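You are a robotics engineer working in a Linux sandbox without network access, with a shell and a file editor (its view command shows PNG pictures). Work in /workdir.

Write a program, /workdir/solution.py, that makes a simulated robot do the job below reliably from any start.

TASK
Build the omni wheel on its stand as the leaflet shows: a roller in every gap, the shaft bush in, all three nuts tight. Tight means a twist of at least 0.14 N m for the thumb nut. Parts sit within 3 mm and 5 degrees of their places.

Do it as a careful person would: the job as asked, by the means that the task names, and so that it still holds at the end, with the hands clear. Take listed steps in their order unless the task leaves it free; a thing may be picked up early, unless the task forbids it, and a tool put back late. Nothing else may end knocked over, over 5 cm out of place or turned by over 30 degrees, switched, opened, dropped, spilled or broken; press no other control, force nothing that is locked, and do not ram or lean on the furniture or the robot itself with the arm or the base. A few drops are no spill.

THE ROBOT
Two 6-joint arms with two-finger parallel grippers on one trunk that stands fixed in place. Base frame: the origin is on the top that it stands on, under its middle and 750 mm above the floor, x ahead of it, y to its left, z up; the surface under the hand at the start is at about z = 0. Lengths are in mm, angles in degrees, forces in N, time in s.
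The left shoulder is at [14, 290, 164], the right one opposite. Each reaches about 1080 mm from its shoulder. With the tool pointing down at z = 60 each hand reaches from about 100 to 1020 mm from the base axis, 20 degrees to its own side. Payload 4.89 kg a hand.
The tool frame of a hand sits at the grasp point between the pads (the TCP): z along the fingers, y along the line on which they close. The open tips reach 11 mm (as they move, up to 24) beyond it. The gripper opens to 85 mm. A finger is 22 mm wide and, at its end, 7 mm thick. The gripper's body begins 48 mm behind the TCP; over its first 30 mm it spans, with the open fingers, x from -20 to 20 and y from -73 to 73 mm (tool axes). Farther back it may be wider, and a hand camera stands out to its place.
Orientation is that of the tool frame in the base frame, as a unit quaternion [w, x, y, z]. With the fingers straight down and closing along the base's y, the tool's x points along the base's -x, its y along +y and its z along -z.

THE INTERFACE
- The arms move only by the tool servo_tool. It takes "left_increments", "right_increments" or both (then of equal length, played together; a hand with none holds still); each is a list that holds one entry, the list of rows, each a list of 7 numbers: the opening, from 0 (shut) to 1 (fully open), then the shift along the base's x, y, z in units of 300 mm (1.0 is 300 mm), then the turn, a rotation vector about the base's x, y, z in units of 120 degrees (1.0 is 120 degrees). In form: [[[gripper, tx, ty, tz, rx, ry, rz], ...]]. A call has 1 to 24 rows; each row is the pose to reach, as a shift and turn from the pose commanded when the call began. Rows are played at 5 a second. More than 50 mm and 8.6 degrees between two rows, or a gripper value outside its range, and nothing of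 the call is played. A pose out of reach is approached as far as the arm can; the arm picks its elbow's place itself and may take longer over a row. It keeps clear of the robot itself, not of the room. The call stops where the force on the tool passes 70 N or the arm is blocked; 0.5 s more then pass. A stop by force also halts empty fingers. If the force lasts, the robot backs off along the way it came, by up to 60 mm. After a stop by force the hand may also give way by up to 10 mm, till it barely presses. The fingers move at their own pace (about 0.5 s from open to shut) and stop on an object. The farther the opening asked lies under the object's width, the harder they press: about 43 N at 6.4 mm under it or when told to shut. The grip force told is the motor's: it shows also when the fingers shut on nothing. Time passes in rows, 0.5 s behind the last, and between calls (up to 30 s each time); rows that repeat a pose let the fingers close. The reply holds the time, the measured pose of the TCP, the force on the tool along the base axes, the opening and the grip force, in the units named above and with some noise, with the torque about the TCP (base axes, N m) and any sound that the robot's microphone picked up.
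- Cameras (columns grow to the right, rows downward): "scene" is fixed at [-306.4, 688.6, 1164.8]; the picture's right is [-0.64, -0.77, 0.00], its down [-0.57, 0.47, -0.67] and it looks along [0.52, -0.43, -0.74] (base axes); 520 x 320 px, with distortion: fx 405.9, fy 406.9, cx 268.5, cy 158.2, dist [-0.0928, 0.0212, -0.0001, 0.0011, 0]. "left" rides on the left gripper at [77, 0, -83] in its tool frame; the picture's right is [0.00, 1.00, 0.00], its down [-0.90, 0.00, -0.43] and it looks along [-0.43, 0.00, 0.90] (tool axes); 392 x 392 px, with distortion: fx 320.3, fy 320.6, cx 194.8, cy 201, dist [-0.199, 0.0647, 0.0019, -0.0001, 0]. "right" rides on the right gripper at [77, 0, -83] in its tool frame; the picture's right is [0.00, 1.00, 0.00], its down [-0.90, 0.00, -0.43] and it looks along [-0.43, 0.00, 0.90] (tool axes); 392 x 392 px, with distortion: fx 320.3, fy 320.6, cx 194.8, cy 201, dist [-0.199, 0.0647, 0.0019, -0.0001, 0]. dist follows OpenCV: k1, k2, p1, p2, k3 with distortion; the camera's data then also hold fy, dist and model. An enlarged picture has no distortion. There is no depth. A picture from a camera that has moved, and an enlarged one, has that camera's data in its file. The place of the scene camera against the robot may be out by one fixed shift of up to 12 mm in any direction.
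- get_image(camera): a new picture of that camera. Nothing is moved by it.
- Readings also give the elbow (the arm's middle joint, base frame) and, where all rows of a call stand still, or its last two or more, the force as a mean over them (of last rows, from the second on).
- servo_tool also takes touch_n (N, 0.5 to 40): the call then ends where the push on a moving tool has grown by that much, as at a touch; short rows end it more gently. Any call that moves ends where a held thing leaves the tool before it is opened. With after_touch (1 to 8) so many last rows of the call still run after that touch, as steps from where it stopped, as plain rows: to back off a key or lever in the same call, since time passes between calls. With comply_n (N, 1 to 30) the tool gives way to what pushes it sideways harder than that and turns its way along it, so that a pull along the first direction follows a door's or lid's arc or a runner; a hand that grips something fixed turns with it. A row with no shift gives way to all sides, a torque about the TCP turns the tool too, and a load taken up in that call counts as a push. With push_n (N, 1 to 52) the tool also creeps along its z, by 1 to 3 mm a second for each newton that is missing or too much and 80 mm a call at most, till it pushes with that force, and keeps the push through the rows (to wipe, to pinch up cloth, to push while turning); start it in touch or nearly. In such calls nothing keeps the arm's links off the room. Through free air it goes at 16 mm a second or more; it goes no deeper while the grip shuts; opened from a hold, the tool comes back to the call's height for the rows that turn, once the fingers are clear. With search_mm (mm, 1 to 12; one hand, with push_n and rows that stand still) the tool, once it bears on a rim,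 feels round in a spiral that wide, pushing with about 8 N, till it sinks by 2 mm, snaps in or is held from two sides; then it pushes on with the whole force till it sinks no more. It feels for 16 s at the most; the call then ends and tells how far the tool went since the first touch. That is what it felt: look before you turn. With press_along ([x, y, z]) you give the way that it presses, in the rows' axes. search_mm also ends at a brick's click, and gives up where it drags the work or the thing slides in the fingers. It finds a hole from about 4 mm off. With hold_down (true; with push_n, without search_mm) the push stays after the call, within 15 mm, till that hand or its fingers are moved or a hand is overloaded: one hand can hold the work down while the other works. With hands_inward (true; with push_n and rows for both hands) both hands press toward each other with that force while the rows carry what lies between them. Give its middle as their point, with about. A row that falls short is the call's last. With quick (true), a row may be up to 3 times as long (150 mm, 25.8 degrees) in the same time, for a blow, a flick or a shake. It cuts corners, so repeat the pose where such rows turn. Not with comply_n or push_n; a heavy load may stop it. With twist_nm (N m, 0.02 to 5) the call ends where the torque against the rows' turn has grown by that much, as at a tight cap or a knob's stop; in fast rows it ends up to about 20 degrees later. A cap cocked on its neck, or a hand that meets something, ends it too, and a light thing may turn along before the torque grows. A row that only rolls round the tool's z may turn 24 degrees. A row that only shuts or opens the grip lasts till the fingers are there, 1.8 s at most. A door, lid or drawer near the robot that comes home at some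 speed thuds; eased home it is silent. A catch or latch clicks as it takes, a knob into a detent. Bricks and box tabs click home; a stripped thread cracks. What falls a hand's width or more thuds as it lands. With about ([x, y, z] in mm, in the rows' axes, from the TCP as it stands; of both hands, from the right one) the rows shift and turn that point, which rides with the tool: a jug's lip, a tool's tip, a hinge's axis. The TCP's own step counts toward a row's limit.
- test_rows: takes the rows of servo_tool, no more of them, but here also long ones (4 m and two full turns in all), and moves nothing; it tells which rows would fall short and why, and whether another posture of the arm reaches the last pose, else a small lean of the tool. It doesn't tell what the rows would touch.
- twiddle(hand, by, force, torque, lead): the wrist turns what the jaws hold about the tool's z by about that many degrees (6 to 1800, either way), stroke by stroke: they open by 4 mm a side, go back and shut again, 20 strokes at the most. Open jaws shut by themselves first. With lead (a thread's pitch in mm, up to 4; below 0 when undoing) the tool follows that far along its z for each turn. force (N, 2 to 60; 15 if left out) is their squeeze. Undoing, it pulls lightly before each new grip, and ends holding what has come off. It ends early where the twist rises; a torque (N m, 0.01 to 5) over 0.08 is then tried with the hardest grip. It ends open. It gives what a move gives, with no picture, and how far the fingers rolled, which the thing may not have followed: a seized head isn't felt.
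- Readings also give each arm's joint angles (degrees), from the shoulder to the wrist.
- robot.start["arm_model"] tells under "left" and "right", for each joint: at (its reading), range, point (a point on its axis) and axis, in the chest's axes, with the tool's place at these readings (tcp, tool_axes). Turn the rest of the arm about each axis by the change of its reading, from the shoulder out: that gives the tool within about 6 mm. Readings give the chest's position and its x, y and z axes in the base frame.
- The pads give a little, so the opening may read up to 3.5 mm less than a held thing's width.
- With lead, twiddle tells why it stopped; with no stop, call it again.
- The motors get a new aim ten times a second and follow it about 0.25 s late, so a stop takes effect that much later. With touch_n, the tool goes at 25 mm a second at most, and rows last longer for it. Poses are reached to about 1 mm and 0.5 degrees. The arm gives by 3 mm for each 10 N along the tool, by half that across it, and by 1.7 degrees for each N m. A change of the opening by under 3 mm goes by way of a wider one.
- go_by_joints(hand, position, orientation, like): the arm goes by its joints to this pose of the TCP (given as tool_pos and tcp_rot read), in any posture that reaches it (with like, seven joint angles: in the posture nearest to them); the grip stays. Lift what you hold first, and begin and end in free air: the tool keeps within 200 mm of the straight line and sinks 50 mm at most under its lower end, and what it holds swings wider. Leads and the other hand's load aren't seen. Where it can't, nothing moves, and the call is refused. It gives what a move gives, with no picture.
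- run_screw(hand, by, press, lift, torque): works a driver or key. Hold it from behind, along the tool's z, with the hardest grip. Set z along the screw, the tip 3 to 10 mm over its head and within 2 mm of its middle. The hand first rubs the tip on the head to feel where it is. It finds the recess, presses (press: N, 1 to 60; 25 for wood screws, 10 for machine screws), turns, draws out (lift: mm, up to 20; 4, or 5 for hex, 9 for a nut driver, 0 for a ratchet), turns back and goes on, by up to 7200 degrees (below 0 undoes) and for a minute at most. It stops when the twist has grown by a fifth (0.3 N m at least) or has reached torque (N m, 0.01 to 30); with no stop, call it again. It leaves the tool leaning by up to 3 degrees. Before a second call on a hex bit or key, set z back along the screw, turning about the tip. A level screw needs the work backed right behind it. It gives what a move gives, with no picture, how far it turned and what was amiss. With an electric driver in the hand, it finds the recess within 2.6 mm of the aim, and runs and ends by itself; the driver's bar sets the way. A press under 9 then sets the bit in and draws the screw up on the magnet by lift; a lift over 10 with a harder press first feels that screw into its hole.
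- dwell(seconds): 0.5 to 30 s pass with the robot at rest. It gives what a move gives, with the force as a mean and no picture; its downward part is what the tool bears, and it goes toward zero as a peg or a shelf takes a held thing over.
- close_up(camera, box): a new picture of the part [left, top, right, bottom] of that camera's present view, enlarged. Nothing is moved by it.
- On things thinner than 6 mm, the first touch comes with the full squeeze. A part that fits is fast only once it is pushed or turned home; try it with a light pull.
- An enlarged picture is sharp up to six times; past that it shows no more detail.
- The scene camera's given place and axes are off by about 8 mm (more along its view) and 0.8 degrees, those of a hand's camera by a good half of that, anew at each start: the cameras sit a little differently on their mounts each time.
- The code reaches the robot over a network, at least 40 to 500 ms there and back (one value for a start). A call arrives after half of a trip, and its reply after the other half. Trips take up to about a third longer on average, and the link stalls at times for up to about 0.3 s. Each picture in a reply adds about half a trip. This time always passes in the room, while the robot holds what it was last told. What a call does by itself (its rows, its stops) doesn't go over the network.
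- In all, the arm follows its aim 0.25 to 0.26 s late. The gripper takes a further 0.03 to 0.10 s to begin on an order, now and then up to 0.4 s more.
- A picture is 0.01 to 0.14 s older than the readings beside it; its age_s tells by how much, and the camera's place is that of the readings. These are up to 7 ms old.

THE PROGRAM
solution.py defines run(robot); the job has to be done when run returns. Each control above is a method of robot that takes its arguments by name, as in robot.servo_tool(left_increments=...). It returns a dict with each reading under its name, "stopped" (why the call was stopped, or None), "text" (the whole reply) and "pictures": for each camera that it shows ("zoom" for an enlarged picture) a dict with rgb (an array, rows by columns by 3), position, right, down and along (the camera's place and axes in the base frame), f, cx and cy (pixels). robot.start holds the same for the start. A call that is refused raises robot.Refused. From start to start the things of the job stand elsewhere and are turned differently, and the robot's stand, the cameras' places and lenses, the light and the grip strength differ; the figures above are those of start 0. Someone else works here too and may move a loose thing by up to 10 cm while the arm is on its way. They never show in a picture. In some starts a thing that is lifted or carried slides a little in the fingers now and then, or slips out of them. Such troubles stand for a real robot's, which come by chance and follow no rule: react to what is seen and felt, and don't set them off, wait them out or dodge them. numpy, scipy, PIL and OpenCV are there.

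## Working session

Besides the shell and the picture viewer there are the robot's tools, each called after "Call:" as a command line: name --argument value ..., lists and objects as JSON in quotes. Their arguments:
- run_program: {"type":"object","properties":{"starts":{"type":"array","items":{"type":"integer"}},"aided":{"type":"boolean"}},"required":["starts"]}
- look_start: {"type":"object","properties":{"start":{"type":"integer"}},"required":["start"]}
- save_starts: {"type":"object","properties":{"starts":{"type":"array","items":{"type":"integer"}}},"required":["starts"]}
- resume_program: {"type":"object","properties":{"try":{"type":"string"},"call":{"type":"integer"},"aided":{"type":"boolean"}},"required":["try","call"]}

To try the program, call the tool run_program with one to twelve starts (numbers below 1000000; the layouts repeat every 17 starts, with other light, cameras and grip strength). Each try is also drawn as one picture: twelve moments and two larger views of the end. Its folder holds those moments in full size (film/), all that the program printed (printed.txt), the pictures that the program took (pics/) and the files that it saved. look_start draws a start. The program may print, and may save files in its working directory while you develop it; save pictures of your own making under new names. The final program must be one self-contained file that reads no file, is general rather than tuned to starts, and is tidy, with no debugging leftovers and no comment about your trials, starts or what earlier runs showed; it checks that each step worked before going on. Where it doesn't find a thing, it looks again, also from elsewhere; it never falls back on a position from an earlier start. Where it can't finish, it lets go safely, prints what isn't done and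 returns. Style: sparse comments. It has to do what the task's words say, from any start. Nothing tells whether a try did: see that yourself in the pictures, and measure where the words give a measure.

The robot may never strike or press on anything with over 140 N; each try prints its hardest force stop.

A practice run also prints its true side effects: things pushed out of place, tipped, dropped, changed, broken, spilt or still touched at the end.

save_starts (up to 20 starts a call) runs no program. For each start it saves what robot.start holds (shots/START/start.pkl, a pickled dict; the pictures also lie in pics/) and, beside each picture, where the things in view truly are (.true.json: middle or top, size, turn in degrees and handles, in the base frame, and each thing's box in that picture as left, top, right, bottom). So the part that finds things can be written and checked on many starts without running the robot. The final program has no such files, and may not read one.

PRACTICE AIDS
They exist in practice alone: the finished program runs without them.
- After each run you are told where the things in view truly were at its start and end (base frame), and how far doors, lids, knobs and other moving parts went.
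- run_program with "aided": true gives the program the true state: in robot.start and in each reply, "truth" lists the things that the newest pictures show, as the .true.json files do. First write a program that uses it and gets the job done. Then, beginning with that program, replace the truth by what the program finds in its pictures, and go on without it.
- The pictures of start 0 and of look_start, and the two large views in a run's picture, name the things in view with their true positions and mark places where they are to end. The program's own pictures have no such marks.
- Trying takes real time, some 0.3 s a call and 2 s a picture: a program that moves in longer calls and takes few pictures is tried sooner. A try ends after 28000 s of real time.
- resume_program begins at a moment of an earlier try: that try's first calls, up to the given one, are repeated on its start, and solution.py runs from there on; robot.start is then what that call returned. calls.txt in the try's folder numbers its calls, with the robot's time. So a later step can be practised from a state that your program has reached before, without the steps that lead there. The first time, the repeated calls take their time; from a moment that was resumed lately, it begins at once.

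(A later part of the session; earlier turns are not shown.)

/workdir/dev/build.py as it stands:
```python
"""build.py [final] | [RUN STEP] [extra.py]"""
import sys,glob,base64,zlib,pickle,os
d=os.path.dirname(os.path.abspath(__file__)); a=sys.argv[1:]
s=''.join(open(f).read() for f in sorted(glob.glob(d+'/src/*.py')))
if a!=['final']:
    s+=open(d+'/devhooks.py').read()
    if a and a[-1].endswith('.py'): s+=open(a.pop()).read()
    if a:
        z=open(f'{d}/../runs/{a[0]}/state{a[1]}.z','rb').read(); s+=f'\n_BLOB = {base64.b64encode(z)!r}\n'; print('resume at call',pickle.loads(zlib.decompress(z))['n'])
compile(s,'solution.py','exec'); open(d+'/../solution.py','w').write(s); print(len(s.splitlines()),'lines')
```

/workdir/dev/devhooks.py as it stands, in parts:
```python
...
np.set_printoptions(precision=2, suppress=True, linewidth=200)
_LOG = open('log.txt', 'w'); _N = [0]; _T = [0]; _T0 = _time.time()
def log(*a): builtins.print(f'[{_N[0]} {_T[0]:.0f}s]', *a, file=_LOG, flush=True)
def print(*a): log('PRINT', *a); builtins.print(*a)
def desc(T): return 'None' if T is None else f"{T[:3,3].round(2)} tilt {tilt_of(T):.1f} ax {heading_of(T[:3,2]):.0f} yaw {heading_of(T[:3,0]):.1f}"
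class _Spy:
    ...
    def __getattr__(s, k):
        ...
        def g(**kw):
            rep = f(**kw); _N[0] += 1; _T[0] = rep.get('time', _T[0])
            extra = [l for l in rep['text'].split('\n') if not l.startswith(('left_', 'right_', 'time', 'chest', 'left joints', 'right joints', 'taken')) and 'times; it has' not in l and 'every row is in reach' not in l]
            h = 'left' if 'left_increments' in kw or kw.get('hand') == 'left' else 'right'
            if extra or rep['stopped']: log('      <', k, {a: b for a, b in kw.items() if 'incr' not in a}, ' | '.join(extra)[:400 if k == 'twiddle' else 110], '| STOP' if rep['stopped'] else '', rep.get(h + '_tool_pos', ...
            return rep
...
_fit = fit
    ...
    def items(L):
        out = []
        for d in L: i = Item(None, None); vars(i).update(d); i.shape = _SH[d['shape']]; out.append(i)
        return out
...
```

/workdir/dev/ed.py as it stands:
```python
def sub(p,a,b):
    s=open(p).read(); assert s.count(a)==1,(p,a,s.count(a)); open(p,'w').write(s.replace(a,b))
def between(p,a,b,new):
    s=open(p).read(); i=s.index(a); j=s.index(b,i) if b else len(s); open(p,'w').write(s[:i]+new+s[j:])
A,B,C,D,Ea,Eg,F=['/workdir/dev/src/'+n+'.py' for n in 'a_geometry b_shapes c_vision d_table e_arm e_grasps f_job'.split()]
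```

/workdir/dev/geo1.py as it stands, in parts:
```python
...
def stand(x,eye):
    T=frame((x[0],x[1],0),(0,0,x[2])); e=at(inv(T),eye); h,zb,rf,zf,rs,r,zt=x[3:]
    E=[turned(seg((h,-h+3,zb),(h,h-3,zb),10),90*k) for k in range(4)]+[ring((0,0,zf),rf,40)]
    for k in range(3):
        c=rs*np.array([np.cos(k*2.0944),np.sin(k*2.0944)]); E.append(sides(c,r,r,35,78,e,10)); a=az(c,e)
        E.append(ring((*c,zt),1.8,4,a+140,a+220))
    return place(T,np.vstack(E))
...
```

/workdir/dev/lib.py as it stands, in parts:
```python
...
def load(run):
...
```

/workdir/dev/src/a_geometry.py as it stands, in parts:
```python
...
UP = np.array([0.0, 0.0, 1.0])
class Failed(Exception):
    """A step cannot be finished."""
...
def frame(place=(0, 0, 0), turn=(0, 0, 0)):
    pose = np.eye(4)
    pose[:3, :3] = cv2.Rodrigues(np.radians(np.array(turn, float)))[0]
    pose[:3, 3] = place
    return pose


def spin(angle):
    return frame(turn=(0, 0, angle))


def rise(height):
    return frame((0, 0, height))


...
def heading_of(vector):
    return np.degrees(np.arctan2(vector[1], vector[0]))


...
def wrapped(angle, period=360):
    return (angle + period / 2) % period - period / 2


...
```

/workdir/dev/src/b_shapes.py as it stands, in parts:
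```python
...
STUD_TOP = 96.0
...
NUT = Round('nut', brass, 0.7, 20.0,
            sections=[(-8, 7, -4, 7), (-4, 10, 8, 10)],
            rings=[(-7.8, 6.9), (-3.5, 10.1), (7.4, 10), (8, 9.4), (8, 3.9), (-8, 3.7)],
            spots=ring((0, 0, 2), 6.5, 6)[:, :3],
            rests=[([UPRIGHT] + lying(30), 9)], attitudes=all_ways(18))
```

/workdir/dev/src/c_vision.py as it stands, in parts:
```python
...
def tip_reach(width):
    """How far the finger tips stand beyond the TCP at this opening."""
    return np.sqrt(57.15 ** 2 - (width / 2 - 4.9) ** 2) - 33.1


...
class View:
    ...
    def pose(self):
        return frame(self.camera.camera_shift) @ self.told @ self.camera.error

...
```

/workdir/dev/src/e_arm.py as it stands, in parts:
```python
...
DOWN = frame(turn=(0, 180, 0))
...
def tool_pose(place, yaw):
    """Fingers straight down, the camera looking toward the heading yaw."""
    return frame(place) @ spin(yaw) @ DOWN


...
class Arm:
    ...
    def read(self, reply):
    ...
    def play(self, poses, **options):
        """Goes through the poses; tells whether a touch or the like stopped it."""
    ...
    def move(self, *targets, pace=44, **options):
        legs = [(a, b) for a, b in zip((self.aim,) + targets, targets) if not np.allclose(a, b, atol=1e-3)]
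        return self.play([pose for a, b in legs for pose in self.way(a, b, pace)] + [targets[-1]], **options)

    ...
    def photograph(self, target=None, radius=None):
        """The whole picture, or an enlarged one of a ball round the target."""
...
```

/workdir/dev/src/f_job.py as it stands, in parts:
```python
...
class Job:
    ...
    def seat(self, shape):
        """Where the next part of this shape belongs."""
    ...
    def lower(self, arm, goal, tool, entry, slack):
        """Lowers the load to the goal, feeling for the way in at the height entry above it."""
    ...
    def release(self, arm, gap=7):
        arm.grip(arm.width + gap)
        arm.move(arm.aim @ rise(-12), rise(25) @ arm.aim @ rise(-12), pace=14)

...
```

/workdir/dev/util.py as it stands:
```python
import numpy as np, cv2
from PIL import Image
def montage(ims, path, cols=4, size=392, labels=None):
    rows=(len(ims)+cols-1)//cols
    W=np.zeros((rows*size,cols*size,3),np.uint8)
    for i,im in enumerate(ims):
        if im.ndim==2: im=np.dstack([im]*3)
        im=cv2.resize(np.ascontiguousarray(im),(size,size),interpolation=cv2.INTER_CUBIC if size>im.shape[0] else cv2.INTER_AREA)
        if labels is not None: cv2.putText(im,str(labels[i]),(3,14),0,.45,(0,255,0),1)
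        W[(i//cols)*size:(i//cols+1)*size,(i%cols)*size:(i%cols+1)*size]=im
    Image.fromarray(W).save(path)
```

```bash
cd /workdir/dev; cat > x6.py <<'EOF'

def _screw(self, arm, seat, tool):
    start = rise(STUD_TOP - 4 + NUT.half - seat[2, 3]) @ seat
    heading = arm.heading(tool)
    tool = tool_pose(tool[:3,3], heading + 60)
    self.lower(arm, start, tool, 6, 8)
    log('start', desc(arm.pose @ arm.load.pose), arm.force, arm.pose[:3,3])
    c = seat[:3, 3] * (1, 1, 0)
    def pic():
        v = arm.photograph(seat[:3, 3] + 5 * UP, 30)
        p, s = max((_fit([v], NUT, rise(dz) @ seat, 2, (.02, .02, 5, .1, .1, .1)) for dz in (0, 3, 6)), key=lambda r: r[1])
        log(f'   nut z {p[2,3]:.2f} score {s:.2f}'); return p[2, 3]
    def tw(): return round((arm.torque + np.cross(arm.pose[:3, 3] - c, arm.force) / 1000)[2], 3)
    def T(yaw, z, aside): return frame(c + (z + tip_reach(20)) * UP) @ spin(yaw) @ frame((aside, 0, 0)) @ DOWN
    def g(o): arm.opening = o; arm.play([arm.aim] * 2)
    pic(); arm.load = None
    base = arm.aim
    arm.play([frame(c) @ spin(-a) @ frame(-c) @ base for a in range(8, 185, 8)]); log('first', arm.force, tw()); pic()
    for k in range(6):
        g(28); y0 = arm.yaw; arm.move(T(y0, 99.2, 0))
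        n = int(abs(heading + 130 - y0) / 22) + 1
        arm.play([T(a, 99.2, 0) for a in np.linspace(y0, heading + 130, n + 1)])
        g(17.5); f0 = arm.force; w0 = arm.width
        st = arm.play([T(heading + a, 99.2, 0) for a in np.linspace(130, -130, 13)], twist_nm=0.12)
        log('wide', k, st, w0, f0, arm.width, arm.force, tw(), arm.pose[:3, 3])
        if pic() < 97: break
    radial = heading_of(c - self.scout.stand[:3, 3]); mid = heading + wrapped(radial - heading, 180); aside = 6 * np.cos(np.radians(mid - radial))
    g(28); y0 = arm.yaw; arm.play([T(a, 100, 0) for a in np.linspace(y0, mid, 12)]); arm.move(T(mid, 100, aside)); arm.move(T(mid, 93.5, aside), pace=3, touch_n=5)
    def back():
        g(26); arm.play([T(a, 93.5, aside) for a in np.linspace(arm.yaw, mid + 32, 9)])
    for k in range(24):
        back(); g(17.5); f0 = arm.force
        st = arm.play([T(mid + a, 93.5, aside) for a in np.linspace(32, -32, 9)], twist_nm=0.09)
        log('deep', k, st, round(arm.yaw - mid), f0, arm.force, tw(), arm.width)
        if k % 4 == 3: pic()
        if st and abs(tw()) > 0.08: break
    pic()
    n = sum(i.shape is NUT for i in self.table.built)
    for k, o in enumerate(((17.5, 16, 11, 11, 11) if n == 0 else (17.5,))):
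        back(); g(o); out = []
        for a in range(32, -33, -8):
            arm.play([T(mid + a + 4 * (a < 32), 93.5, aside), T(mid + a, 93.5, aside)]); out.append(float(tw()))
        log('curve', o, out, arm.force, arm.width)
        pic()
    self.release(arm)
    if n == 1: raise Failed('stop')
Job.screw_on = _screw
EOF
python3 build.py 012_start2 18 x6.py
```

```text
resume at call 590
1561 lines
```

Call:
resume_program --try "012_start2" --call 590

```text
start 2: the program ran to its end; ended at 1087 s after 272 calls; force stops 0; side effects: none; picture: runs/016_start2/film.png
truly, at the start (base frame, mm): roller carrier middle [278.0, 414.0, 16.0], turned -74.0 degrees; rubber roller middle [450.0, -100.0, 22.0], turned -90.0 degrees; rubber roller middle [450.0, -152.0, 22.0], turned -90.0 degrees; rubber roller middle [450.0, -204.0, 22.0], turned -90.0 degrees; rubber roller middle [450.0, -256.0, 22.0], turned -90.0 degrees; rubber roller middle [450.0, -308.0, 22.0], turned -90.0 degrees; rubber roller middle [450.0, -360.0, 22.0], turned -90.0 degrees; carrier cover middle [430.0, 425.0, 13.0], turned -94.0 degrees; roller carrier middle [243.0, 249.0, 16.0], turned 25.0 degrees; rubber roller middle [365.0, -100.0, 22.0], turned -90.0 degrees; rubber roller middle [365.0, -152.0, 22.0], turned -90.0 degrees; rubber roller middle [365.0, -204.0, 22.0], turned -90.0 degrees; rubber roller middle [365.0, -256.0, 22.0], turned -90.0 degrees; rubber roller middle [365.0, -308.0, 22.0], turned -90.0 degrees; rubber roller middle [365.0, -360.0, 22.0], turned -90.0 degrees; carrier cover middle [436.0, 248.0, 13.0], turned -73.0 degrees
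truly, at the end (base frame, mm): roller carrier middle [330.0, 49.0, 42.0], turned -90.0 degrees; rubber roller middle [356.0, 92.0, 73.0], turned -121.0 degrees; rubber roller middle [280.0, 50.0, 73.0], turned 180.0 degrees; rubber roller middle [286.0, 74.0, 47.0], turned -30.0 degrees; rubber roller middle [330.0, 99.0, 47.0], turned 90.0 degrees; carrier cover middle [330.0, 50.0, 55.0], turned 150.0 degrees; roller carrier middle [330.0, 49.0, 68.0], turned 29.0 degrees; rubber roller middle [355.0, 6.0, 73.0], turned -61.0 degrees; rubber roller middle [380.0, 48.0, 72.0], turned 179.0 degrees; rubber roller middle [305.0, 6.0, 73.0], turned -121.0 degrees; rubber roller middle [306.0, 93.0, 73.0], turned 119.0 degrees; rubber roller middle [330.0, 0.0, 47.0], turned 90.0 degrees; carrier cover middle [330.0, 49.0, 81.0], turned -91.0 degrees; shaft bush middle [330.0, 49.0, 67.0], turned 0.0 degrees; thumb nut middle [331.0, -142.0, 18.0], turned 155.0 degrees; thumb nut middle [358.0, 50.0, 93.0], turned -3.0 degrees
nut: it slipped out; trying again
nut: it slipped out; trying again
pe.name} lies where it cannot be gripped')
<run_path>.Failed: a nut lies where it cannot be gripped
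```

```bash
cd /workdir/dev; grep -v '^ ' ../runs/016_start2/log.txt | cut -c1-230 | head -120
```

```text
[590 0s] === STEP 18 nut real 1
[596 712s]   examine right nut [343.3 -45.1   7.4] 10 [593, 596] -> [344.65 -43.94   7.64] tilt 3.1 ax -133 yaw -61.3 score 0.59
[597 712s]   plan seat pick [ 2. -2. 77.] put [ 0. -0. 45.] [ 0.    0.   22.82]
[600 719s]   fit pick nut [600] [343.84 -43.83   7.51] tilt 2.0 ax -144 yaw -132.7 d [-0.81  0.12 -0.13] [-1.1  0.5 -0. ] score 0.80
[603 724s]   grip 11.0 -> 19.9 [343.3  -44.72  30.27] err [ 0.27  0.03 -0.02] F [-0.7 -0.1  0.4]
[604 725s] PRINT nut: it slipped out; trying again
[610 730s]   examine right nut [343.8 -43.8   7.5] 10 [607, 610] -> [343.26 -44.06   6.38] tilt 0.5 ax -114 yaw 120.3 score 0.81
[611 730s]   plan seat pick [ 0. -0. 81.] put [ 0. -0. 45.] [ 0.    0.   22.82]
[614 733s]   fit pick nut [614] [343.79 -43.38   6.36] tilt 0.5 ax -124 yaw -113.8 d [ 0.53  0.68 -0.02] [ 0.4 -0.3  0. ] score 0.83
[617 738s]   grip 11.0 -> 18.9 [344.1  -43.32  29.37] err [0.28 0.05 0.16] F [ 0.4 -0.9  0.1]
[621 742s]   fit measure_load nut [621] [358.13  49.36 117.48] tilt 0.1 ax -145 yaw -91.9 d [-0.06  0.03  0.02] [0.1 0.  0. ] score 0.88
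[623 744s] start [357.59  49.67 101.58] tilt 0.2 ax -90 yaw -91.4 [-0.2  1.3  2.5] [357.9   49.78 124.57]
[624 744s]    nut z 102.06 score 0.83
[625 750s] first [-0.1 -0.6 -0.4] -0.02
[626 750s]    nut z 101.34 score 0.70
[631 760s] wide 0 False 19.2 [0.1 1.4 0.6] 18.7 [ 0.3 -1.  -1. ] 0.01 [358.    49.68 123.07]
[632 760s]    nut z 98.82 score 0.77
[637 771s] wide 1 False 19.7 [ 0.6  0.4 -0.2] 19.2 [ 0.   0.2 -2.2] 0.0 [358.1   49.38 122.07]
[638 771s]    nut z 98.20 score 0.76
[643 782s] wide 2 False 19.4 [ 0.  -0.7  0. ] 19.0 [0.3 0.3 0.3] -0.03 [358.    49.88 122.57]
[644 782s]    nut z 97.82 score 0.71
[649 792s] wide 3 False 19.6 [-0.1 -0.3  0. ] 19.3 [0.3 0.2 0.2] 0.01 [358.1   49.38 122.37]
[650 792s]    nut z 97.01 score 0.74
[655 803s] wide 4 False 19.4 [0.1 0.2 0.1] 19.2 [-0.5  0.  -0.7] 0.03 [358.    49.38 122.27]
[656 803s]    nut z 96.65 score 0.73
[664 817s] deep 0 False -32 [ 0.3 -0.6  0.7] [0.3 0.6 0.3] -0.006 19.0
[668 824s] deep 1 False -32 [-0.5  0.1  0.3] [-0.9 -2.8  0. ] -0.007 19.5
[672 831s] deep 2 False -32 [-0.2 -0.4 -0.4] [ 2.3  1.4 -0.3] -0.015 20.0
[676 838s] deep 3 False -32 [1.  0.5 0.2] [ 1.5  1.  -0.2] -0.04 19.0
[677 838s]    nut z 96.35 score 0.79
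[681 846s] deep 4 False -32 [0.7 0.2 0.2] [1.2 0.9 0.3] -0.032 19.6
[685 853s] deep 5 False -32 [-0.4  0.6  0.6] [ 0.3 -0.9  0.4] -0.034 20.0
[689 860s] deep 6 False -32 [ 0.4 -0.2 -0.4] [-1.   3.5  0. ] -0.006 19.1
[693 867s] deep 7 False -32 [0.7 0.2 0.1] [ 0.1  1.2 -0.3] -0.023 19.4
[694 867s]    nut z 95.52 score 0.81
[698 874s] deep 8 False -32 [2.5 2.  0. ] [ 1.5 -0.1 -0.2] -0.005 19.8
[702 882s] deep 9 False -32 [ 0.3 -0.5 -0.3] [-0.1 -0.1  0.5] -0.001 19.4
[706 888s] deep 10 False -32 [0.5 0.8 1. ] [0.6 2.3 0.1] -0.016 19.6
[710 895s] deep 11 False -32 [-0.2  0.1  0.1] [-0.8 -1.5  0.5] -0.01 19.9
[711 895s]    nut z 94.95 score 0.81
[715 902s] deep 12 False -32 [ 0.6 -0.6  0.2] [1.5 0.2 0. ] -0.014 18.3
[719 910s] deep 13 False -32 [ 0.1 -0.7  0.6] [-0.8 -1.4 -0.5] 0.01 19.7
[723 917s] deep 14 False -32 [-0.5  0.8  0.6] [ 0.2  0.3 -0.2] -0.018 19.3
[727 925s] deep 15 False -32 [-0.1  0.2  0.9] [-1.8 -1.  -0.4] -0.041 19.5
[728 925s]    nut z 94.59 score 0.79
[732 933s] deep 16 False -32 [-0.3  0.8  0.1] [-1.3 -2.   0.2] -0.065 19.5
[736 941s] deep 17 False -32 [0.1 0.2 0.5] [-1.6 -1.1  0. ] -0.051 19.5
[740 948s] deep 18 False -32 [ 1.9 -2.5  0.6] [ 0.3 -1.7 -0.6] -0.068 20.0
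[744 956s] deep 19 False -32 [ 0.9 -1.1 -0.3] [-0.6 -2.1  0.2] 0.007 19.7
[745 956s]    nut z 94.82 score 0.76
[749 963s]       < servo_tool {'twist_nm': 0.09} stopped in row 8 (right hand): the torque grew by the amount asked; the commanded pose is now the measured one | STOP [364.0, 48.6, 117.9] [-0.8, -0.4, 1.2] 19.6
[749 963s] deep 20 True -10 [ 2.  -1.6 -0.5] [-0.8 -0.4  1.2] 0.027 19.6
[753 970s] deep 21 False -32 [ 1.2 -1.4 -0.4] [-0.6 -0.1  0.1] 0.008 19.3
[757 978s] deep 22 False -32 [-1.   1.1  1.1] [-1.  -1.   0.7] -0.008 19.6
[761 986s] deep 23 False -32 [-1.2  1.5  0.4] [-0.2 -0.5  0.3] -0.013 19.5
[762 986s]    nut z 94.78 score 0.78
[763 986s]    nut z 94.77 score 0.78
[775 1002s] curve 17.5 [0.016, 0.024, 0.006, 0.007, -0.038, 0.053, 0.063, 0.032, -0.04] [-1.  -1.4  0.4] 19.8
[776 1002s]    nut z 94.84 score 0.79
[788 1016s] curve 16 [0.035, 0.053, 0.108, 0.076, 0.01, -0.045, 0.129, 0.071, 0.061] [-0.3 -1.4  0. ] 20.1
[789 1016s]    nut z 94.46 score 0.79
[801 1030s] curve 11 [0.008, -0.044, 0.131, 0.18, 0.258, 0.222, 0.153, 0.063, -0.015] [-2.4 -1.6 -0.3] 19.6
[802 1030s]    nut z 94.50 score 0.79
[814 1044s] curve 11 [0.058, 0.186, 0.099, 0.073, 0.049, 0.178, 0.134, 0.096, 0.023] [ 0.6 -3.7 -0.3] 19.3
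[815 1044s]    nut z 94.70 score 0.76
[827 1057s] curve 11 [-0.004, 0.143, 0.125, 0.029, 0.029, 0.212, 0.127, 0.131, -0.027] [-0.9 -1.1  0. ] 19.7
[828 1057s]    nut z 94.28 score 0.76
[829 1059s]   grip 26.7 -> 26.7 [363.1   47.38 117.07] err [ 0.1   1.09 -0.25] F [-0.2  0.  -0.4]
[834 1062s]   fit check_seated nut [831, 834] [359.19  49.06  92.9 ] tilt 1.7 ax 139 yaw -0.4 d [ 1.25 -0.44 -1.1 ] [-1.1 -1.3  0. ] score 0.83
[834 1062s] === STEP 19 nut real 785
[840 1066s]   examine right nut [ 316.4 -148.3   14.2] 10 [837, 840] -> [ 317.92 -147.37   15.04] tilt 2.3 ax 167 yaw 1.0 score 0.80
[841 1066s]   plan seat pick [ 0. -0. 17.] put [ 0. -0. 45.] [ 0.    0.   22.82]
[844 1070s]   fit pick nut [844] [ 317.56 -146.77   14.97] tilt 0.8 ax -163 yaw 166.9 d [-0.36  0.6  -0.07] [ 0.2 -0.8  0. ] score 0.81
[847 1075s]   grip 11.0 -> 20.1 [ 317.7  -145.92   38.27] err [0.12 0.76 0.44] F [-0.4 -0.5 -0.5]
[850 1078s]       < servo_tool {} stopped in row 7 (right hand): the held thing left the tool; the commanded pose is now the measured one | STOP [316.8, -108.3, 141.9] [-0.3, -0.6, -0.2] 10.9
[850 1078s] PRINT nut: it slipped out; trying again
[856 1082s]   examine right nut [ 316.8 -109.3   32.5] 45 [853, 856] -> [ 333.78 -140.16   16.9 ] tilt 124.2 ax 158 yaw -23.2 score 0.50
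[862 1087s]   examine right nut [ 333.8 -140.2   16.9] 10 [859, 862] -> [ 331.49 -141.64   16.95] tilt 89.9 ax 65 yaw 151.3 score 0.73
[862 1087s] Traceback (most recent call last):
<run_path>.Failed: a nut lies where it cannot be gripped

[862 1087s] END real 807
```

```bash
cd /workdir; grep -h PRINT runs/01[0-6]_start2/log.txt | head; python3 - <<'EOF'
import json,glob,collections
seen=collections.Counter()
for f in glob.glob('shots/*/pics/*.true.json'):
    d=json.load(open(f))
    L=d if isinstance(d,list) else d.get('things',d)
    for t in L:
        if 'nut' in json.dumps(t): 
            seen[(f.split('/')[1],json.dumps({k:v for k,v in t.items() if k!='box'}))]+=1
for k in sorted(seen)[:14]: print(k)
EOF
uptime
```

```text
[145 198s] PRINT roller: the arm finds no way; trying again
[388 466s] PRINT roller: the arm finds no way; trying again
[408 483s] PRINT roller: the arm finds no way; trying again
[428 501s] PRINT roller: the arm finds no way; trying again
[448 519s] PRINT roller: the arm finds no way; trying again
[468 537s] PRINT roller: the arm finds no way; trying again
[488 554s] PRINT roller: the arm finds no way; trying again
[508 572s] PRINT roller: the arm finds no way; trying again
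[528 590s] PRINT roller: the arm finds no way; trying again
[548 608s] PRINT roller: the arm finds no way; trying again
 14:29:06 up  1:45,  0 users,  load average: 0.00, 0.00, 0.03
```

```bash
cd /workdir; for r in 012 013 014 015; do echo $r; grep -h PRINT runs/${r}_start2/log.txt | head -4; done; ls shots shots/0 shots/0/pics | head -40; f=$(find shots -name '*.true.json' | head -1); head -c 1200 $f; echo; grep -l nut $(find shots -name '*.true.json') | head; grep -ho "thumb nut middle [^;]*" -r runs/*/ --include=*.txt | head
```

```text
012
013
014
015
shots:
0
1
10
11
12
13
14
15
16
2
3
4
5
6
7
8
9

shots/0:
pics
start.pkl

shots/0/pics:
000_left.json
000_left.png
000_left.true.json
000_right.json
000_right.png
000_right.true.json
000_scene.json
000_scene.png
000_scene.true.json
{"time_s": 0.0, "things": [{"name": "roller carrier", "centre": [232.0, 397.0, 16.0], "size": [116.0, 120.0, 16.0], "yaw": -131.0, "tilt": 8, "foot_top_z": [-3.0, 35.0], "box": [243, 215, 298, 268]}, {"name": "rubber roller", "centre": [432.0, -206.0, 22.0], "size": [24.0, 44.0, 24.0], "yaw": -88.0, "tilt": 9, "foot_top_z": [8.0, 36.0], "box": [305, 72, 317, 80]}, {"name": "rubber roller", "centre": [435.0, -258.0, 22.0], "size": [24.0, 44.0, 24.0], "yaw": -88.0, "tilt": 9, "foot_top_z": [8.0, 36.0], "box": [311, 65, 323, 72]}, {"name": "rubber roller", "centre": [437.0, -310.0, 22.0], "size": [24.0, 44.0, 24.0], "yaw": -88.0, "tilt": 9, "foot_top_z": [8.0, 36.0], "box": [317, 58, 328, 65]}, {"name": "rubber roller", "centre": [439.0, -361.0, 22.0], "size": [24.0, 44.0, 24.0], "yaw": -88.0, "tilt": 9, "foot_top_z": [8.0, 36.0], "box": [322, 51, 335, 59]}, {"name": "rubber roller", "centre": [441.0, -413.0, 22.0], "size": [24.0, 44.0, 24.0], "yaw": -88.0, "tilt": 9, "foot_top_z": [8.0, 36.0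], "box": [327, 45, 340, 52]}, {"name": "rubber roller", "centre": [444.0, -465.0, 22.0], "size": [24.0, 44.0, 24.0], "yaw": -88.0, "tilt": 9, "foot_top_z": [8.0, 36.0], "box": [333, 39, 344, 46]}
```

```bash
cd /workdir/dev; cat show.py; cat lib.py; python3 show.py 016_start2 624 763 828 831 834 862
```

```text
"""show.py RUN n1 n2 ... : overlay of the last fit that used each view"""
from lib import *
import sys
run=sys.argv[1]; a=sys.argv[2:]; raw='raw' in a; a=[int(x) for x in a if x!='raw']
V=load(run); F=fits(run); ims=[];lab=[]
for n in a:
    v=V[n]; f=[f for f in F if n in f[2] and f[4] is not None]; im=v.rgb.copy(); l=str(n)
    if f:
        f=max(f,key=lambda f:f[5]); o=[(SH[s],p) for s,p in f[6]]; l+=f' {f[0]} {agreement(v,SH[f[1]],f[4],o):.2f}'
        if not raw: im=overlay(v,SH[f[1]],f[4],im,others=o)
    ims.append(im); lab.append(l)
montage(ims,'/tmp/s.png',min(4,len(ims)),330 if len(ims)>3 else 392,lab)
import glob,os
_d=os.path.dirname(os.path.abspath(__file__))
for _f in sorted(glob.glob(_d+'/src/*.py')): exec(compile(open(_f).read(),_f,'exec'))
import pickle,time
from util import *
np.set_printoptions(precision=2,suppress=True,linewidth=200)
class Cam:
    def __init__(s): s.error=np.eye(4); s.camera_shift=np.zeros(3); s.white=np.array([180.,180,180])
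def overlay(v,shape,pose,im=None,col=(0,255,0),others=()):
    im=np.clip(v.image,0,255).astype('u1').copy() if im is None else im
    P,_,w=seen_edges(shape,pose,v.eye,others); P=P[v.shows(P)]
    for u in v.project(P): cv2.circle(im,tuple((u*8).astype(int).tolist()),6,col,-1,cv2.LINE_AA,3)
    return im
def desc(T): return f"{T[:3,3].round(2)} tilt {tilt_of(T):.1f} ax {heading_of(T[:3,2]):.0f} yaw {heading_of(T[:3,0]):.1f}"
def load(run):
    out={}
    with open(f'{_d}/../runs/{run}/views.pkl','rb') as f:
        while True:
            try: r=pickle.load(f)
            except EOFError: break
            r['pic']['rgb']=cv2.imdecode(r['pic']['rgb'],1); c=Cam(); c.error=r['error']; c.white=r['white']; c.camera_shift=r.get('shift',np.zeros(3))
            v=View(r['pic'],c,r['width']); v.r=r; v.n=r['n']; v.rgb=r['pic']['rgb']; out[r['n']]=v
    return out
def ov(r):
    L,T=pickle.load(open(f'/tmp/ov{r}.pkl','rb')); O=[]
    for pic,e,w,s,wd in L:
        c=Cam(); c.error,c.white,c.camera_shift=e,w,s; v=View(pic,c,wd); v.rgb=pic['rgb']; O.append(v)
    return O,T
SH={s.name:s for s in (STAND,BLUE,GREY,ORANGE,WHITE,ROLLER,BUSH,NUT)}
def fits(run):
    out=[]
    with open(f'{_d}/../runs/{run}/fits.pkl','rb') as f:
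        while True:
            try: out.append(pickle.load(f))
            except EOFError: return out
import zlib
def state(run,k):
    """table and calibrated overview views of a run"""
    st=pickle.loads(zlib.decompress(open(f'{_d}/../runs/{run}/state{k}.z','rb').read())); t=Table()
    def items(L):
        out=[]
        for d in L: i=Item(None,None); vars(i).update(d); i.shape=SH[d['shape']]; out.append(i)
        return out
    t.loose,t.built,t.floor,t.clutter=items(st['loose']),items(st['built']),st['floor'],st['clutter']; t.refresh()
    V=load(run)
    for v in V.values():
        a=st['arms'][v.r['hand']=='right']; v.camera.error,v.camera.white,v.camera.camera_shift=a['error'],a['white'],a['camera_shift']
    return t,V,[V[k] for k in sorted(V)[:12]],st
```

View /tmp/s.png

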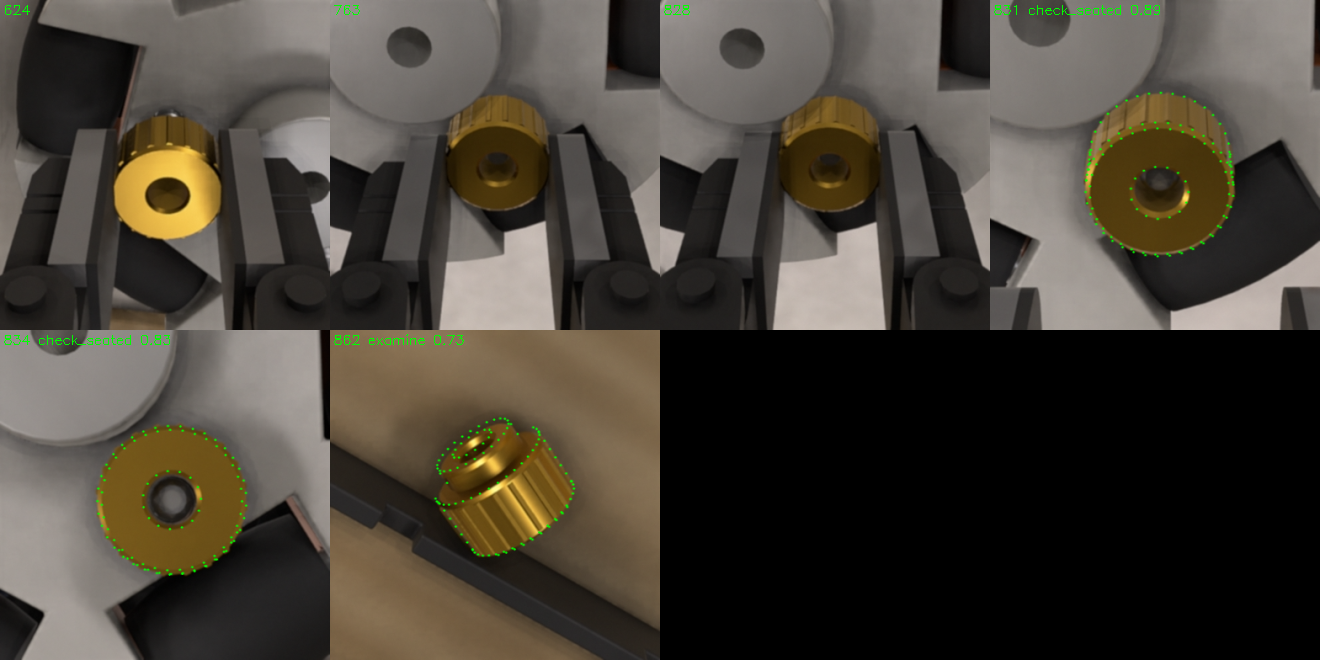

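```bash
cd /workdir; grep -rl "nut" --include=*.json --include=*.txt runs start0 2>/dev/null | head; ls runs/016_start2 runs/016_start2/film; cat runs/016_start2/printed.txt | tail -5
```

```text
runs/016_start2/log.txt
runs/016_start2/printed.txt
runs/012_start2/log.txt
runs/014_start2/log.txt
runs/010_start2/log.txt
runs/015_start2/log.txt
runs/007_start0/log.txt
runs/013_start2/log.txt
runs/016_start2:
calls.txt
film
film.png
fits.pkl
log.txt
pics
printed.txt
solution.py
state18.z
state19.z
views.pkl

runs/016_start2/film:
00_705s.png
01_743s.png
02_782s.png
03_782s.png
04_824s.png
05_869s.png
06_917s.png
07_966s.png
08_1018s.png
09_1018s.png
10_1071s.png
11_1087s.png
nut: it slipped out; trying again
nut: it slipped out; trying again
pe.name} lies where it cannot be gripped')
<run_path>.Failed: a nut lies where it cannot be gripped
```

```bash
cd /workdir/dev; python3 - <<'EOF'
from ed import *
sub('devhooks.py',"rep = f(**kw); _N[0] += 1; _T[0] = rep.get('time', _T[0])","rep = f(**kw); _N[0] += 1; _T[0] = rep.get('time', _T[0]); _T[1] = rep")
sub('devhooks.py',"_T = [0];","_T = [0, None];")
EOF
cat > x6.py <<'EOF'

def _screw(self, arm, seat, tool):
    start = rise(STUD_TOP - 4 + NUT.half - seat[2, 3]) @ seat
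    heading = arm.heading(tool)
    tool = tool_pose(tool[:3,3], heading + 60)
    self.lower(arm, start, tool, 6, 8)
    log('start', desc(arm.pose @ arm.load.pose), arm.force, arm.pose[:3,3])
    c = seat[:3, 3] * (1, 1, 0)
    def pic():
        v = arm.photograph(seat[:3, 3] + 5 * UP, 30)
        p, s = max((_fit([v], NUT, rise(dz) @ seat, 2, (.02, .02, 5, .1, .1, .1)) for dz in (0, 3, 6)), key=lambda r: r[1])
        tr = _T[1].get('truth', []); tr = tr.get('things', []) if isinstance(tr, dict) else tr
        log(f'   nut z {p[2,3]:.2f} score {s:.2f} real {_time.time() - _T0:.0f}', [[v for k, v in t.items() if k not in ('box', 'name')] for t in tr if 'nut' in t['name']]); return p[2, 3]
    def tw(): return round((arm.torque + np.cross(arm.pose[:3, 3] - c, arm.force) / 1000)[2], 3)
    def T(yaw, z, aside): return frame(c + (z + tip_reach(20)) * UP) @ spin(yaw) @ frame((aside, 0, 0)) @ DOWN
    def g(o): arm.opening = o; arm.play([arm.aim])
    pic(); arm.load = None
    base = arm.aim
    arm.play([frame(c) @ spin(-a) @ frame(-c) @ base for a in range(8, 185, 8)]); log('first', arm.force, tw()); pic()
    for k in range(6):
        g(28); y0 = arm.yaw
        if k == 0: pic(); arm.move(T(y0, 99.2, 0))
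        n = int(abs(heading + 150 - y0) / 22) + 1
        arm.play([T(a, 99.2, 0) for a in np.linspace(y0, heading + 150, n + 1)])
        g(17.5); f0 = arm.force; w0 = arm.width
        st = arm.play([T(heading + a, 99.2, 0) for a in np.linspace(150, -150, 15)], twist_nm=0.12)
        log('wide', k, st, w0, f0, arm.width, arm.force, tw(), arm.pose[:3, 3])
        if pic() < 95.3: break
    radial = heading_of(c - self.scout.stand[:3, 3]); mid = heading + wrapped(radial - heading, 180); aside = 6 * np.cos(np.radians(mid - radial))
    g(28); y0 = arm.yaw; arm.play([T(a, 100, 0) for a in np.linspace(y0, mid, 13)]); arm.move(T(mid, 100, aside)); arm.move(T(mid, 91, aside), pace=3, touch_n=5)
    def back(half=32, aside=aside):
        g(26); arm.play([T(a, 91, aside) for a in np.linspace(arm.yaw, mid + half, int(abs(mid + half - arm.yaw) / 8) + 2)])
    for k in range(20):
        back(); g(11); f0 = arm.force
        st = arm.play([T(mid + a, 91, aside) for a in np.linspace(32, -32, 9)], twist_nm=0.11)
        log('deep', k, st, round(arm.yaw - mid), f0, arm.force, tw(), arm.width); pic()
        if st: break
    for lim in (0.11, 0.14, 0.17, 0.2, 0.24, 0.28, 0.33, 0.4):
        back(); g(0)
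        st = arm.play([T(mid + a, 91, aside) for a in np.linspace(32, -32, 17)], twist_nm=lim)
        log('limit', lim, st, 'turned', round(32 - arm.yaw + mid), arm.force, tw(), arm.width); pic()
        if not st: break
    back(0); arm.move(T(mid, 91, 0))
    for lim in (0.2, 0.28, 0.4):
        back(12, 0); g(0)
        st = arm.play([T(mid + a, 91, 0) for a in np.linspace(12, -12, 7)], twist_nm=lim)
        log('centred', lim, st, 'turned', round(12 - arm.yaw + mid), arm.force, tw(), arm.width); pic()
        if not st: break
    back(0, 0)
    for tq in (0.2, 0.3):
        rep = self.robot.twiddle(hand=arm.side, by=20, lead=1.0, torque=tq); arm.read(rep); arm.aim = arm.pose; arm.opening = arm.width; log(arm.yaw - mid); pic()
    self.release(arm)
    raise Failed('stop')
Job.screw_on = _screw
EOF
python3 build.py 012_start2 18 x6.py
```

```text
resume at call 590
1568 lines
```

Call:
resume_program --try "012_start2" --call 590 --aided true

```text
start 2: the program ran to its end; ended at 912 s after 140 calls; force stops 0; side effects: none; picture: runs/017_start2/film.png
truly, at the start (base frame, mm): roller carrier middle [278.0, 414.0, 16.0], turned -74.0 degrees; rubber roller middle [450.0, -100.0, 22.0], turned -90.0 degrees; rubber roller middle [450.0, -152.0, 22.0], turned -90.0 degrees; rubber roller middle [450.0, -204.0, 22.0], turned -90.0 degrees; rubber roller middle [450.0, -256.0, 22.0], turned -90.0 degrees; rubber roller middle [450.0, -308.0, 22.0], turned -90.0 degrees; rubber roller middle [450.0, -360.0, 22.0], turned -90.0 degrees; carrier cover middle [430.0, 425.0, 13.0], turned -94.0 degrees; roller carrier middle [243.0, 249.0, 16.0], turned 25.0 degrees; rubber roller middle [365.0, -100.0, 22.0], turned -90.0 degrees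; rubber roller middle [365.0, -152.0, 22.0], turned -90.0 degrees; rubber roller middle [365.0, -204.0, 22.0], turned -90.0 degrees; rubber roller middle [365.0, -256.0, 22.0], turned -90.0 degrees; rubber roller middle [365.0, -308.0, 22.0], turned -90.0 degrees; rubber roller middle [365.0, -360.0, 22.0], turned -90.0 degrees; carrier cover middle [436.0, 248.0, 13.0], turned -73.0 degrees
truly, at the end (base frame, mm): roller carrier middle [330.0, 49.0, 42.0], turned -90.0 degrees; rubber roller middle [356.0, 91.0, 73.0], turned -121.0 degrees; rubber roller middle [280.0, 50.0, 73.0], turned 180.0 degrees; rubber roller middle [287.0, 74.0, 47.0], turned -30.0 degrees; rubber roller middle [331.0, 99.0, 47.0], turned 89.0 degrees; carrier cover middle [330.0, 49.0, 55.0], turned 150.0 degrees; roller carrier middle [330.0, 49.0, 68.0], turned 29.0 degrees; rubber roller middle [355.0, 5.0, 73.0], turned -61.0 degrees; rubber roller middle [380.0, 48.0, 72.0], turned 179.0 degrees; rubber roller middle [305.0, 6.0, 73.0], turned -121.0 degrees; rubber roller middle [287.0, 24.0, 47.0], turned -150.0 degrees; rubber roller middle [306.0, 92.0, 73.0], turned 119.0 degrees; carrier cover middle [331.0, 49.0, 81.0], turned -91.0 degrees; shaft bush middle [330.0, 49.0, 67.0], turned -29.0 degrees; thumb nut middle [317.0, -147.0, 16.0], turned 111.0 degrees; thumb nut middle [359.0, 49.0, 93.0], turned -172.0 degrees
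^^^^^^^
  File "solution.py", line 1565, in _screw
    raise Failed('stop')
<run_path>.Failed: stop
```

```bash
cd /workdir/dev; grep -v '^ ' ../runs/017_start2/log.txt | grep -v 'servo_tool' | cut -c1-230 | head -120
```

```text
[590 0s] === STEP 18 nut real 1
[596 712s]   examine right nut [343.3 -45.1   7.4] 10 [593, 596] -> [344.61 -43.91   7.71] tilt 3.4 ax -128 yaw -120.4 score 0.59
[597 712s]   plan seat pick [ 3. -2. 82.] put [ 0. -0. 45.] [ 0.    0.   22.82]
[601 720s]   fit pick nut [601] [343.91 -43.79   7.59] tilt 2.6 ax -149 yaw -127.9 d [-0.7   0.12 -0.12] [-1.3 -0.2 -0.1] score 0.78
[604 724s]   grip 11.0 -> 19.6 [342.5  -44.72  30.57] err [-0.53  0.11  0.17] F [-0.6 -0.3  0.2]
[608 728s]   fit measure_load nut [608] [357.59  49.48 117.27] tilt 0.3 ax 153 yaw -106.4 d [-0.86 -0.07  0.06] [-0.2 -0.  -0. ] score 0.83
[610 731s] start [357.65  49.82  99.5 ] tilt 0.2 ax 124 yaw -106.5 [-1.4  1.1 -0.5] [357.9   49.78 122.47]
[611 731s]    nut z 99.92 score 0.84 real 20 [[[317.0, -147.0, 16.0], [20.0, 19.0, 15.0], 111.0, 0, [8.0, 23.0]], [[358.0, 50.0, 99.0], [20.0, 19.0, 15.0], -144.0, 0, [92.0, 107.0]]]
[612 736s] first [-0.9  0.9 -3.1] -0.03
[613 736s]    nut z 99.27 score 0.77 real 47 [[[317.0, -147.0, 16.0], [20.0, 19.0, 15.0], 111.0, 0, [8.0, 23.0]], [[358.0, 50.0, 99.0], [20.0, 19.0, 15.0], 30.0, 0, [91.0, 106.0]]]
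[615 737s]    nut z 99.17 score 0.73 real 51 [[[317.0, -147.0, 16.0], [20.0, 19.0, 15.0], 111.0, 0, [8.0, 23.0]], [[358.0, 50.0, 99.0], [20.0, 19.0, 15.0], 30.0, 0, [91.0, 106.0]]]
[619 747s] wide 0 False 20.1 [0.9 1.  0.9] 20.1 [-0.2  0.8 -0.1] -0.01 [357.8   49.68 122.87]
[620 747s]    nut z 98.21 score 0.80 real 81 [[[317.0, -147.0, 16.0], [20.0, 19.0, 15.0], 111.0, 0, [8.0, 23.0]], [[358.0, 50.0, 98.0], [20.0, 19.0, 15.0], 92.0, 0, [91.0, 106.0]]]
[624 756s] wide 1 False 19.4 [-0.2  2.2  0.8] 19.4 [-0.3 -0.1  0. ] -0.01 [358.    49.88 122.87]
[625 756s]    nut z 97.33 score 0.82 real 118 [[[317.0, -147.0, 16.0], [20.0, 19.0, 15.0], 111.0, 0, [8.0, 23.0]], [[358.0, 50.0, 97.0], [20.0, 19.0, 15.0], 152.0, 0, [90.0, 105.0]]]
[629 766s] wide 2 False 19.3 [-1.5  3.4  2. ] 19.1 [-0.4  0.1 -0.5] 0.03 [357.8   49.58 123.17]
[630 766s]    nut z 96.98 score 0.79 real 152 [[[317.0, -147.0, 16.0], [20.0, 19.0, 15.0], 111.0, 0, [8.0, 23.0]], [[358.0, 50.0, 96.0], [20.0, 19.0, 15.0], -142.0, 0, [89.0, 104.0]]]
[634 776s] wide 3 False 20.1 [-2.6  3.4  0.6] 19.4 [ 2.   2.4 -0.2] -0.01 [358.1   49.88 122.77]
[635 776s]    nut z 96.26 score 0.78 real 188 [[[317.0, -147.0, 16.0], [20.0, 19.0, 15.0], 111.0, 0, [8.0, 23.0]], [[358.0, 50.0, 96.0], [20.0, 19.0, 15.0], -70.0, 0, [88.0, 103.0]]]
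[639 785s] wide 4 False 20.1 [0.3 0.6 0.7] 19.2 [1.7 2.4 0.7] 0.02 [358.    49.68 122.97]
[640 785s]    nut z 95.33 score 0.80 real 226 [[[317.0, -147.0, 16.0], [20.0, 19.0, 15.0], 111.0, 0, [8.0, 23.0]], [[358.0, 50.0, 95.0], [20.0, 19.0, 15.0], 2.0, 0, [87.0, 102.0]]]
[644 794s] wide 5 False 20.0 [-0.2  0.   0.1] 19.3 [-0.3 -0.3  0.2] -0.02 [358.1   49.88 122.87]
[645 794s]    nut z 94.40 score 0.80 real 254 [[[317.0, -147.0, 16.0], [20.0, 19.0, 15.0], 111.0, 0, [8.0, 23.0]], [[358.0, 50.0, 94.0], [20.0, 19.0, 15.0], 74.0, 0, [87.0, 102.0]]]
[653 807s] deep 0 False -32 [ 0.2 -0.5  0.4] [1.7 2.6 0. ] -0.001 19.6
[654 807s]    nut z 94.68 score 0.75 real 275 [[[317.0, -147.0, 16.0], [20.0, 19.0, 15.0], 111.0, 0, [8.0, 23.0]], [[358.0, 50.0, 94.0], [20.0, 19.0, 15.0], 10.0, 0, [86.0, 101.0]]]
[658 814s] deep 1 False -32 [-2.4  2.8  0.6] [-3.1  2.7  0.9] 0.034 19.9
[659 814s]    nut z 94.67 score 0.73 real 288 [[[317.0, -147.0, 16.0], [20.0, 19.0, 15.0], 111.0, 0, [8.0, 23.0]], [[358.0, 50.0, 94.0], [20.0, 19.0, 15.0], -55.0, 0, [86.0, 101.0]]]
[663 822s] deep 2 False -32 [ 0.9 -1.1  0.7] [0.  0.  0.5] 0.0 19.9
[664 822s]    nut z 94.61 score 0.72 real 301 [[[317.0, -147.0, 16.0], [20.0, 19.0, 15.0], 111.0, 0, [8.0, 23.0]], [[358.0, 50.0, 94.0], [20.0, 19.0, 15.0], -119.0, 0, [86.0, 101.0]]]
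[668 828s] deep 3 True 6 [-0.8  0.5  1.5] [ 0.1 -0.8 -0.2] -0.055 19.1
[669 828s]    nut z 94.21 score 0.73 real 316 [[[317.0, -147.0, 16.0], [20.0, 19.0, 15.0], 111.0, 0, [8.0, 23.0]], [[358.0, 50.0, 93.0], [20.0, 19.0, 15.0], -138.0, 0, [86.0, 101.0]]]
[673 833s] limit 0.11 True turned 5 [ 0.4  0.3 -0.2] -0.049 19.7
[674 833s]    nut z 94.17 score 0.74 real 327 [[[317.0, -147.0, 16.0], [20.0, 19.0, 15.0], 111.0, 0, [8.0, 23.0]], [[358.0, 50.0, 93.0], [20.0, 19.0, 15.0], -146.0, 0, [86.0, 101.0]]]
[678 838s] limit 0.14 True turned 5 [ 0.  -0.9  1. ] -0.085 19.2
[679 838s]    nut z 94.49 score 0.74 real 344 [[[317.0, -147.0, 16.0], [20.0, 19.0, 15.0], 111.0, 0, [8.0, 23.0]], [[358.0, 50.0, 93.0], [20.0, 19.0, 15.0], -153.0, 0, [86.0, 101.0]]]
[683 842s] limit 0.17 True turned 5 [-0.5 -0.6  1. ] -0.102 18.8
[684 842s]    nut z 94.24 score 0.74 real 355 [[[317.0, -147.0, 16.0], [20.0, 19.0, 15.0], 111.0, 0, [8.0, 23.0]], [[358.0, 50.0, 93.0], [20.0, 19.0, 15.0], -153.0, 0, [86.0, 101.0]]]
[688 846s] limit 0.2 True turned 7 [ 0.3 -1.3  0.8] -0.118 18.9
[689 846s]    nut z 94.12 score 0.73 real 365 [[[317.0, -147.0, 16.0], [20.0, 19.0, 15.0], 111.0, 0, [8.0, 23.0]], [[358.0, 50.0, 93.0], [20.0, 19.0, 15.0], -155.0, 0, [86.0, 101.0]]]
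[693 851s] limit 0.24 True turned 14 [ 1.6 -0.6 -0.2] -0.047 19.3
[694 851s]    nut z 94.04 score 0.74 real 381 [[[317.0, -147.0, 16.0], [20.0, 19.0, 15.0], 111.0, 0, [8.0, 23.0]], [[358.0, 50.0, 93.0], [20.0, 19.0, 15.0], -160.0, 0, [86.0, 101.0]]]
[698 857s] limit 0.28 True turned 20 [0.2 0.1 0.4] -0.04 19.1
[699 857s]    nut z 94.34 score 0.76 real 398 [[[317.0, -147.0, 16.0], [20.0, 19.0, 15.0], 111.0, 0, [8.0, 23.0]], [[358.0, 50.0, 93.0], [20.0, 19.0, 15.0], -166.0, 0, [86.0, 101.0]]]
[703 866s] limit 0.33 False turned 64 [-2.1  2.3  1. ] 0.235 19.5
[704 866s]    nut z 94.65 score 0.73 real 422 [[[317.0, -147.0, 16.0], [20.0, 19.0, 15.0], 111.0, 0, [8.0, 23.0]], [[358.0, 50.0, 93.0], [20.0, 19.0, 15.0], -171.0, 0, [86.0, 101.0]]]
[711 874s] centred 0.2 True turned 4 [-0.1 -1.  -0.3] -0.08 19.5
[712 874s]    nut z 94.02 score 0.71 real 436 [[[317.0, -147.0, 16.0], [20.0, 19.0, 15.0], 111.0, 0, [8.0, 23.0]], [[358.0, 50.0, 93.0], [20.0, 19.0, 15.0], -171.0, 0, [86.0, 101.0]]]
[716 878s] centred 0.28 True turned 6 [ 0.5  0.  -0.5] -0.01 19.3
[717 878s]    nut z 94.42 score 0.72 real 451 [[[317.0, -147.0, 16.0], [20.0, 19.0, 15.0], 111.0, 0, [8.0, 23.0]], [[358.0, 50.0, 93.0], [20.0, 19.0, 15.0], -171.0, 0, [86.0, 101.0]]]
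[721 883s] centred 0.4 False turned 24 [ 0.6  0.  -0.3] 0.12 20.1
[722 883s]    nut z 94.20 score 0.73 real 467 [[[317.0, -147.0, 16.0], [20.0, 19.0, 15.0], 111.0, 0, [8.0, 23.0]], [[358.0, 49.0, 93.0], [20.0, 19.0, 15.0], -172.0, 0, [86.0, 101.0]]]
[725 897s]       < twiddle {'hand': 'right', 'by': 20, 'lead': 1.0, 'torque': 0.2} fingers rolled: 20.0 | strokes: 2  [357.7, 49.3, 115.3] [0.9, 0.2, -0.1] 30.2
[725 897s] -21.03285873343804
[726 897s]    nut z 94.74 score 0.75 real 497 [[[317.0, -147.0, 16.0], [20.0, 19.0, 15.0], 111.0, 0, [8.0, 23.0]], [[358.0, 49.0, 93.0], [20.0, 19.0, 15.0], -172.0, 0, [86.0, 101.0]]]
[727 908s]       < twiddle {'hand': 'right', 'by': 20, 'lead': 1.0, 'torque': 0.3} fingers rolled: 2.0 | strokes: 2 | stopped: the twist at the wrist rose to the torque asked for | STOP [360.3, 48.3, 116.0] [1.2, -0.1, 0.1] 30.2
[727 908s] -30.455511689373004
[728 908s]    nut z 95.14 score 0.75 real 528 [[[317.0, -147.0, 16.0], [20.0, 19.0, 15.0], 111.0, 0, [8.0, 23.0]], [[359.0, 49.0, 93.0], [20.0, 19.0, 15.0], -172.0, 0, [86.0, 101.0]]]
[729 910s]   grip 37.2 -> 37.1 [360.2   48.18 115.47] err [0. 0. 0.] F [-1.  -0.6  0.8]
[730 912s] Traceback (most recent call last):
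<run_path>.Failed: stop

[730 912s] END real 530
```

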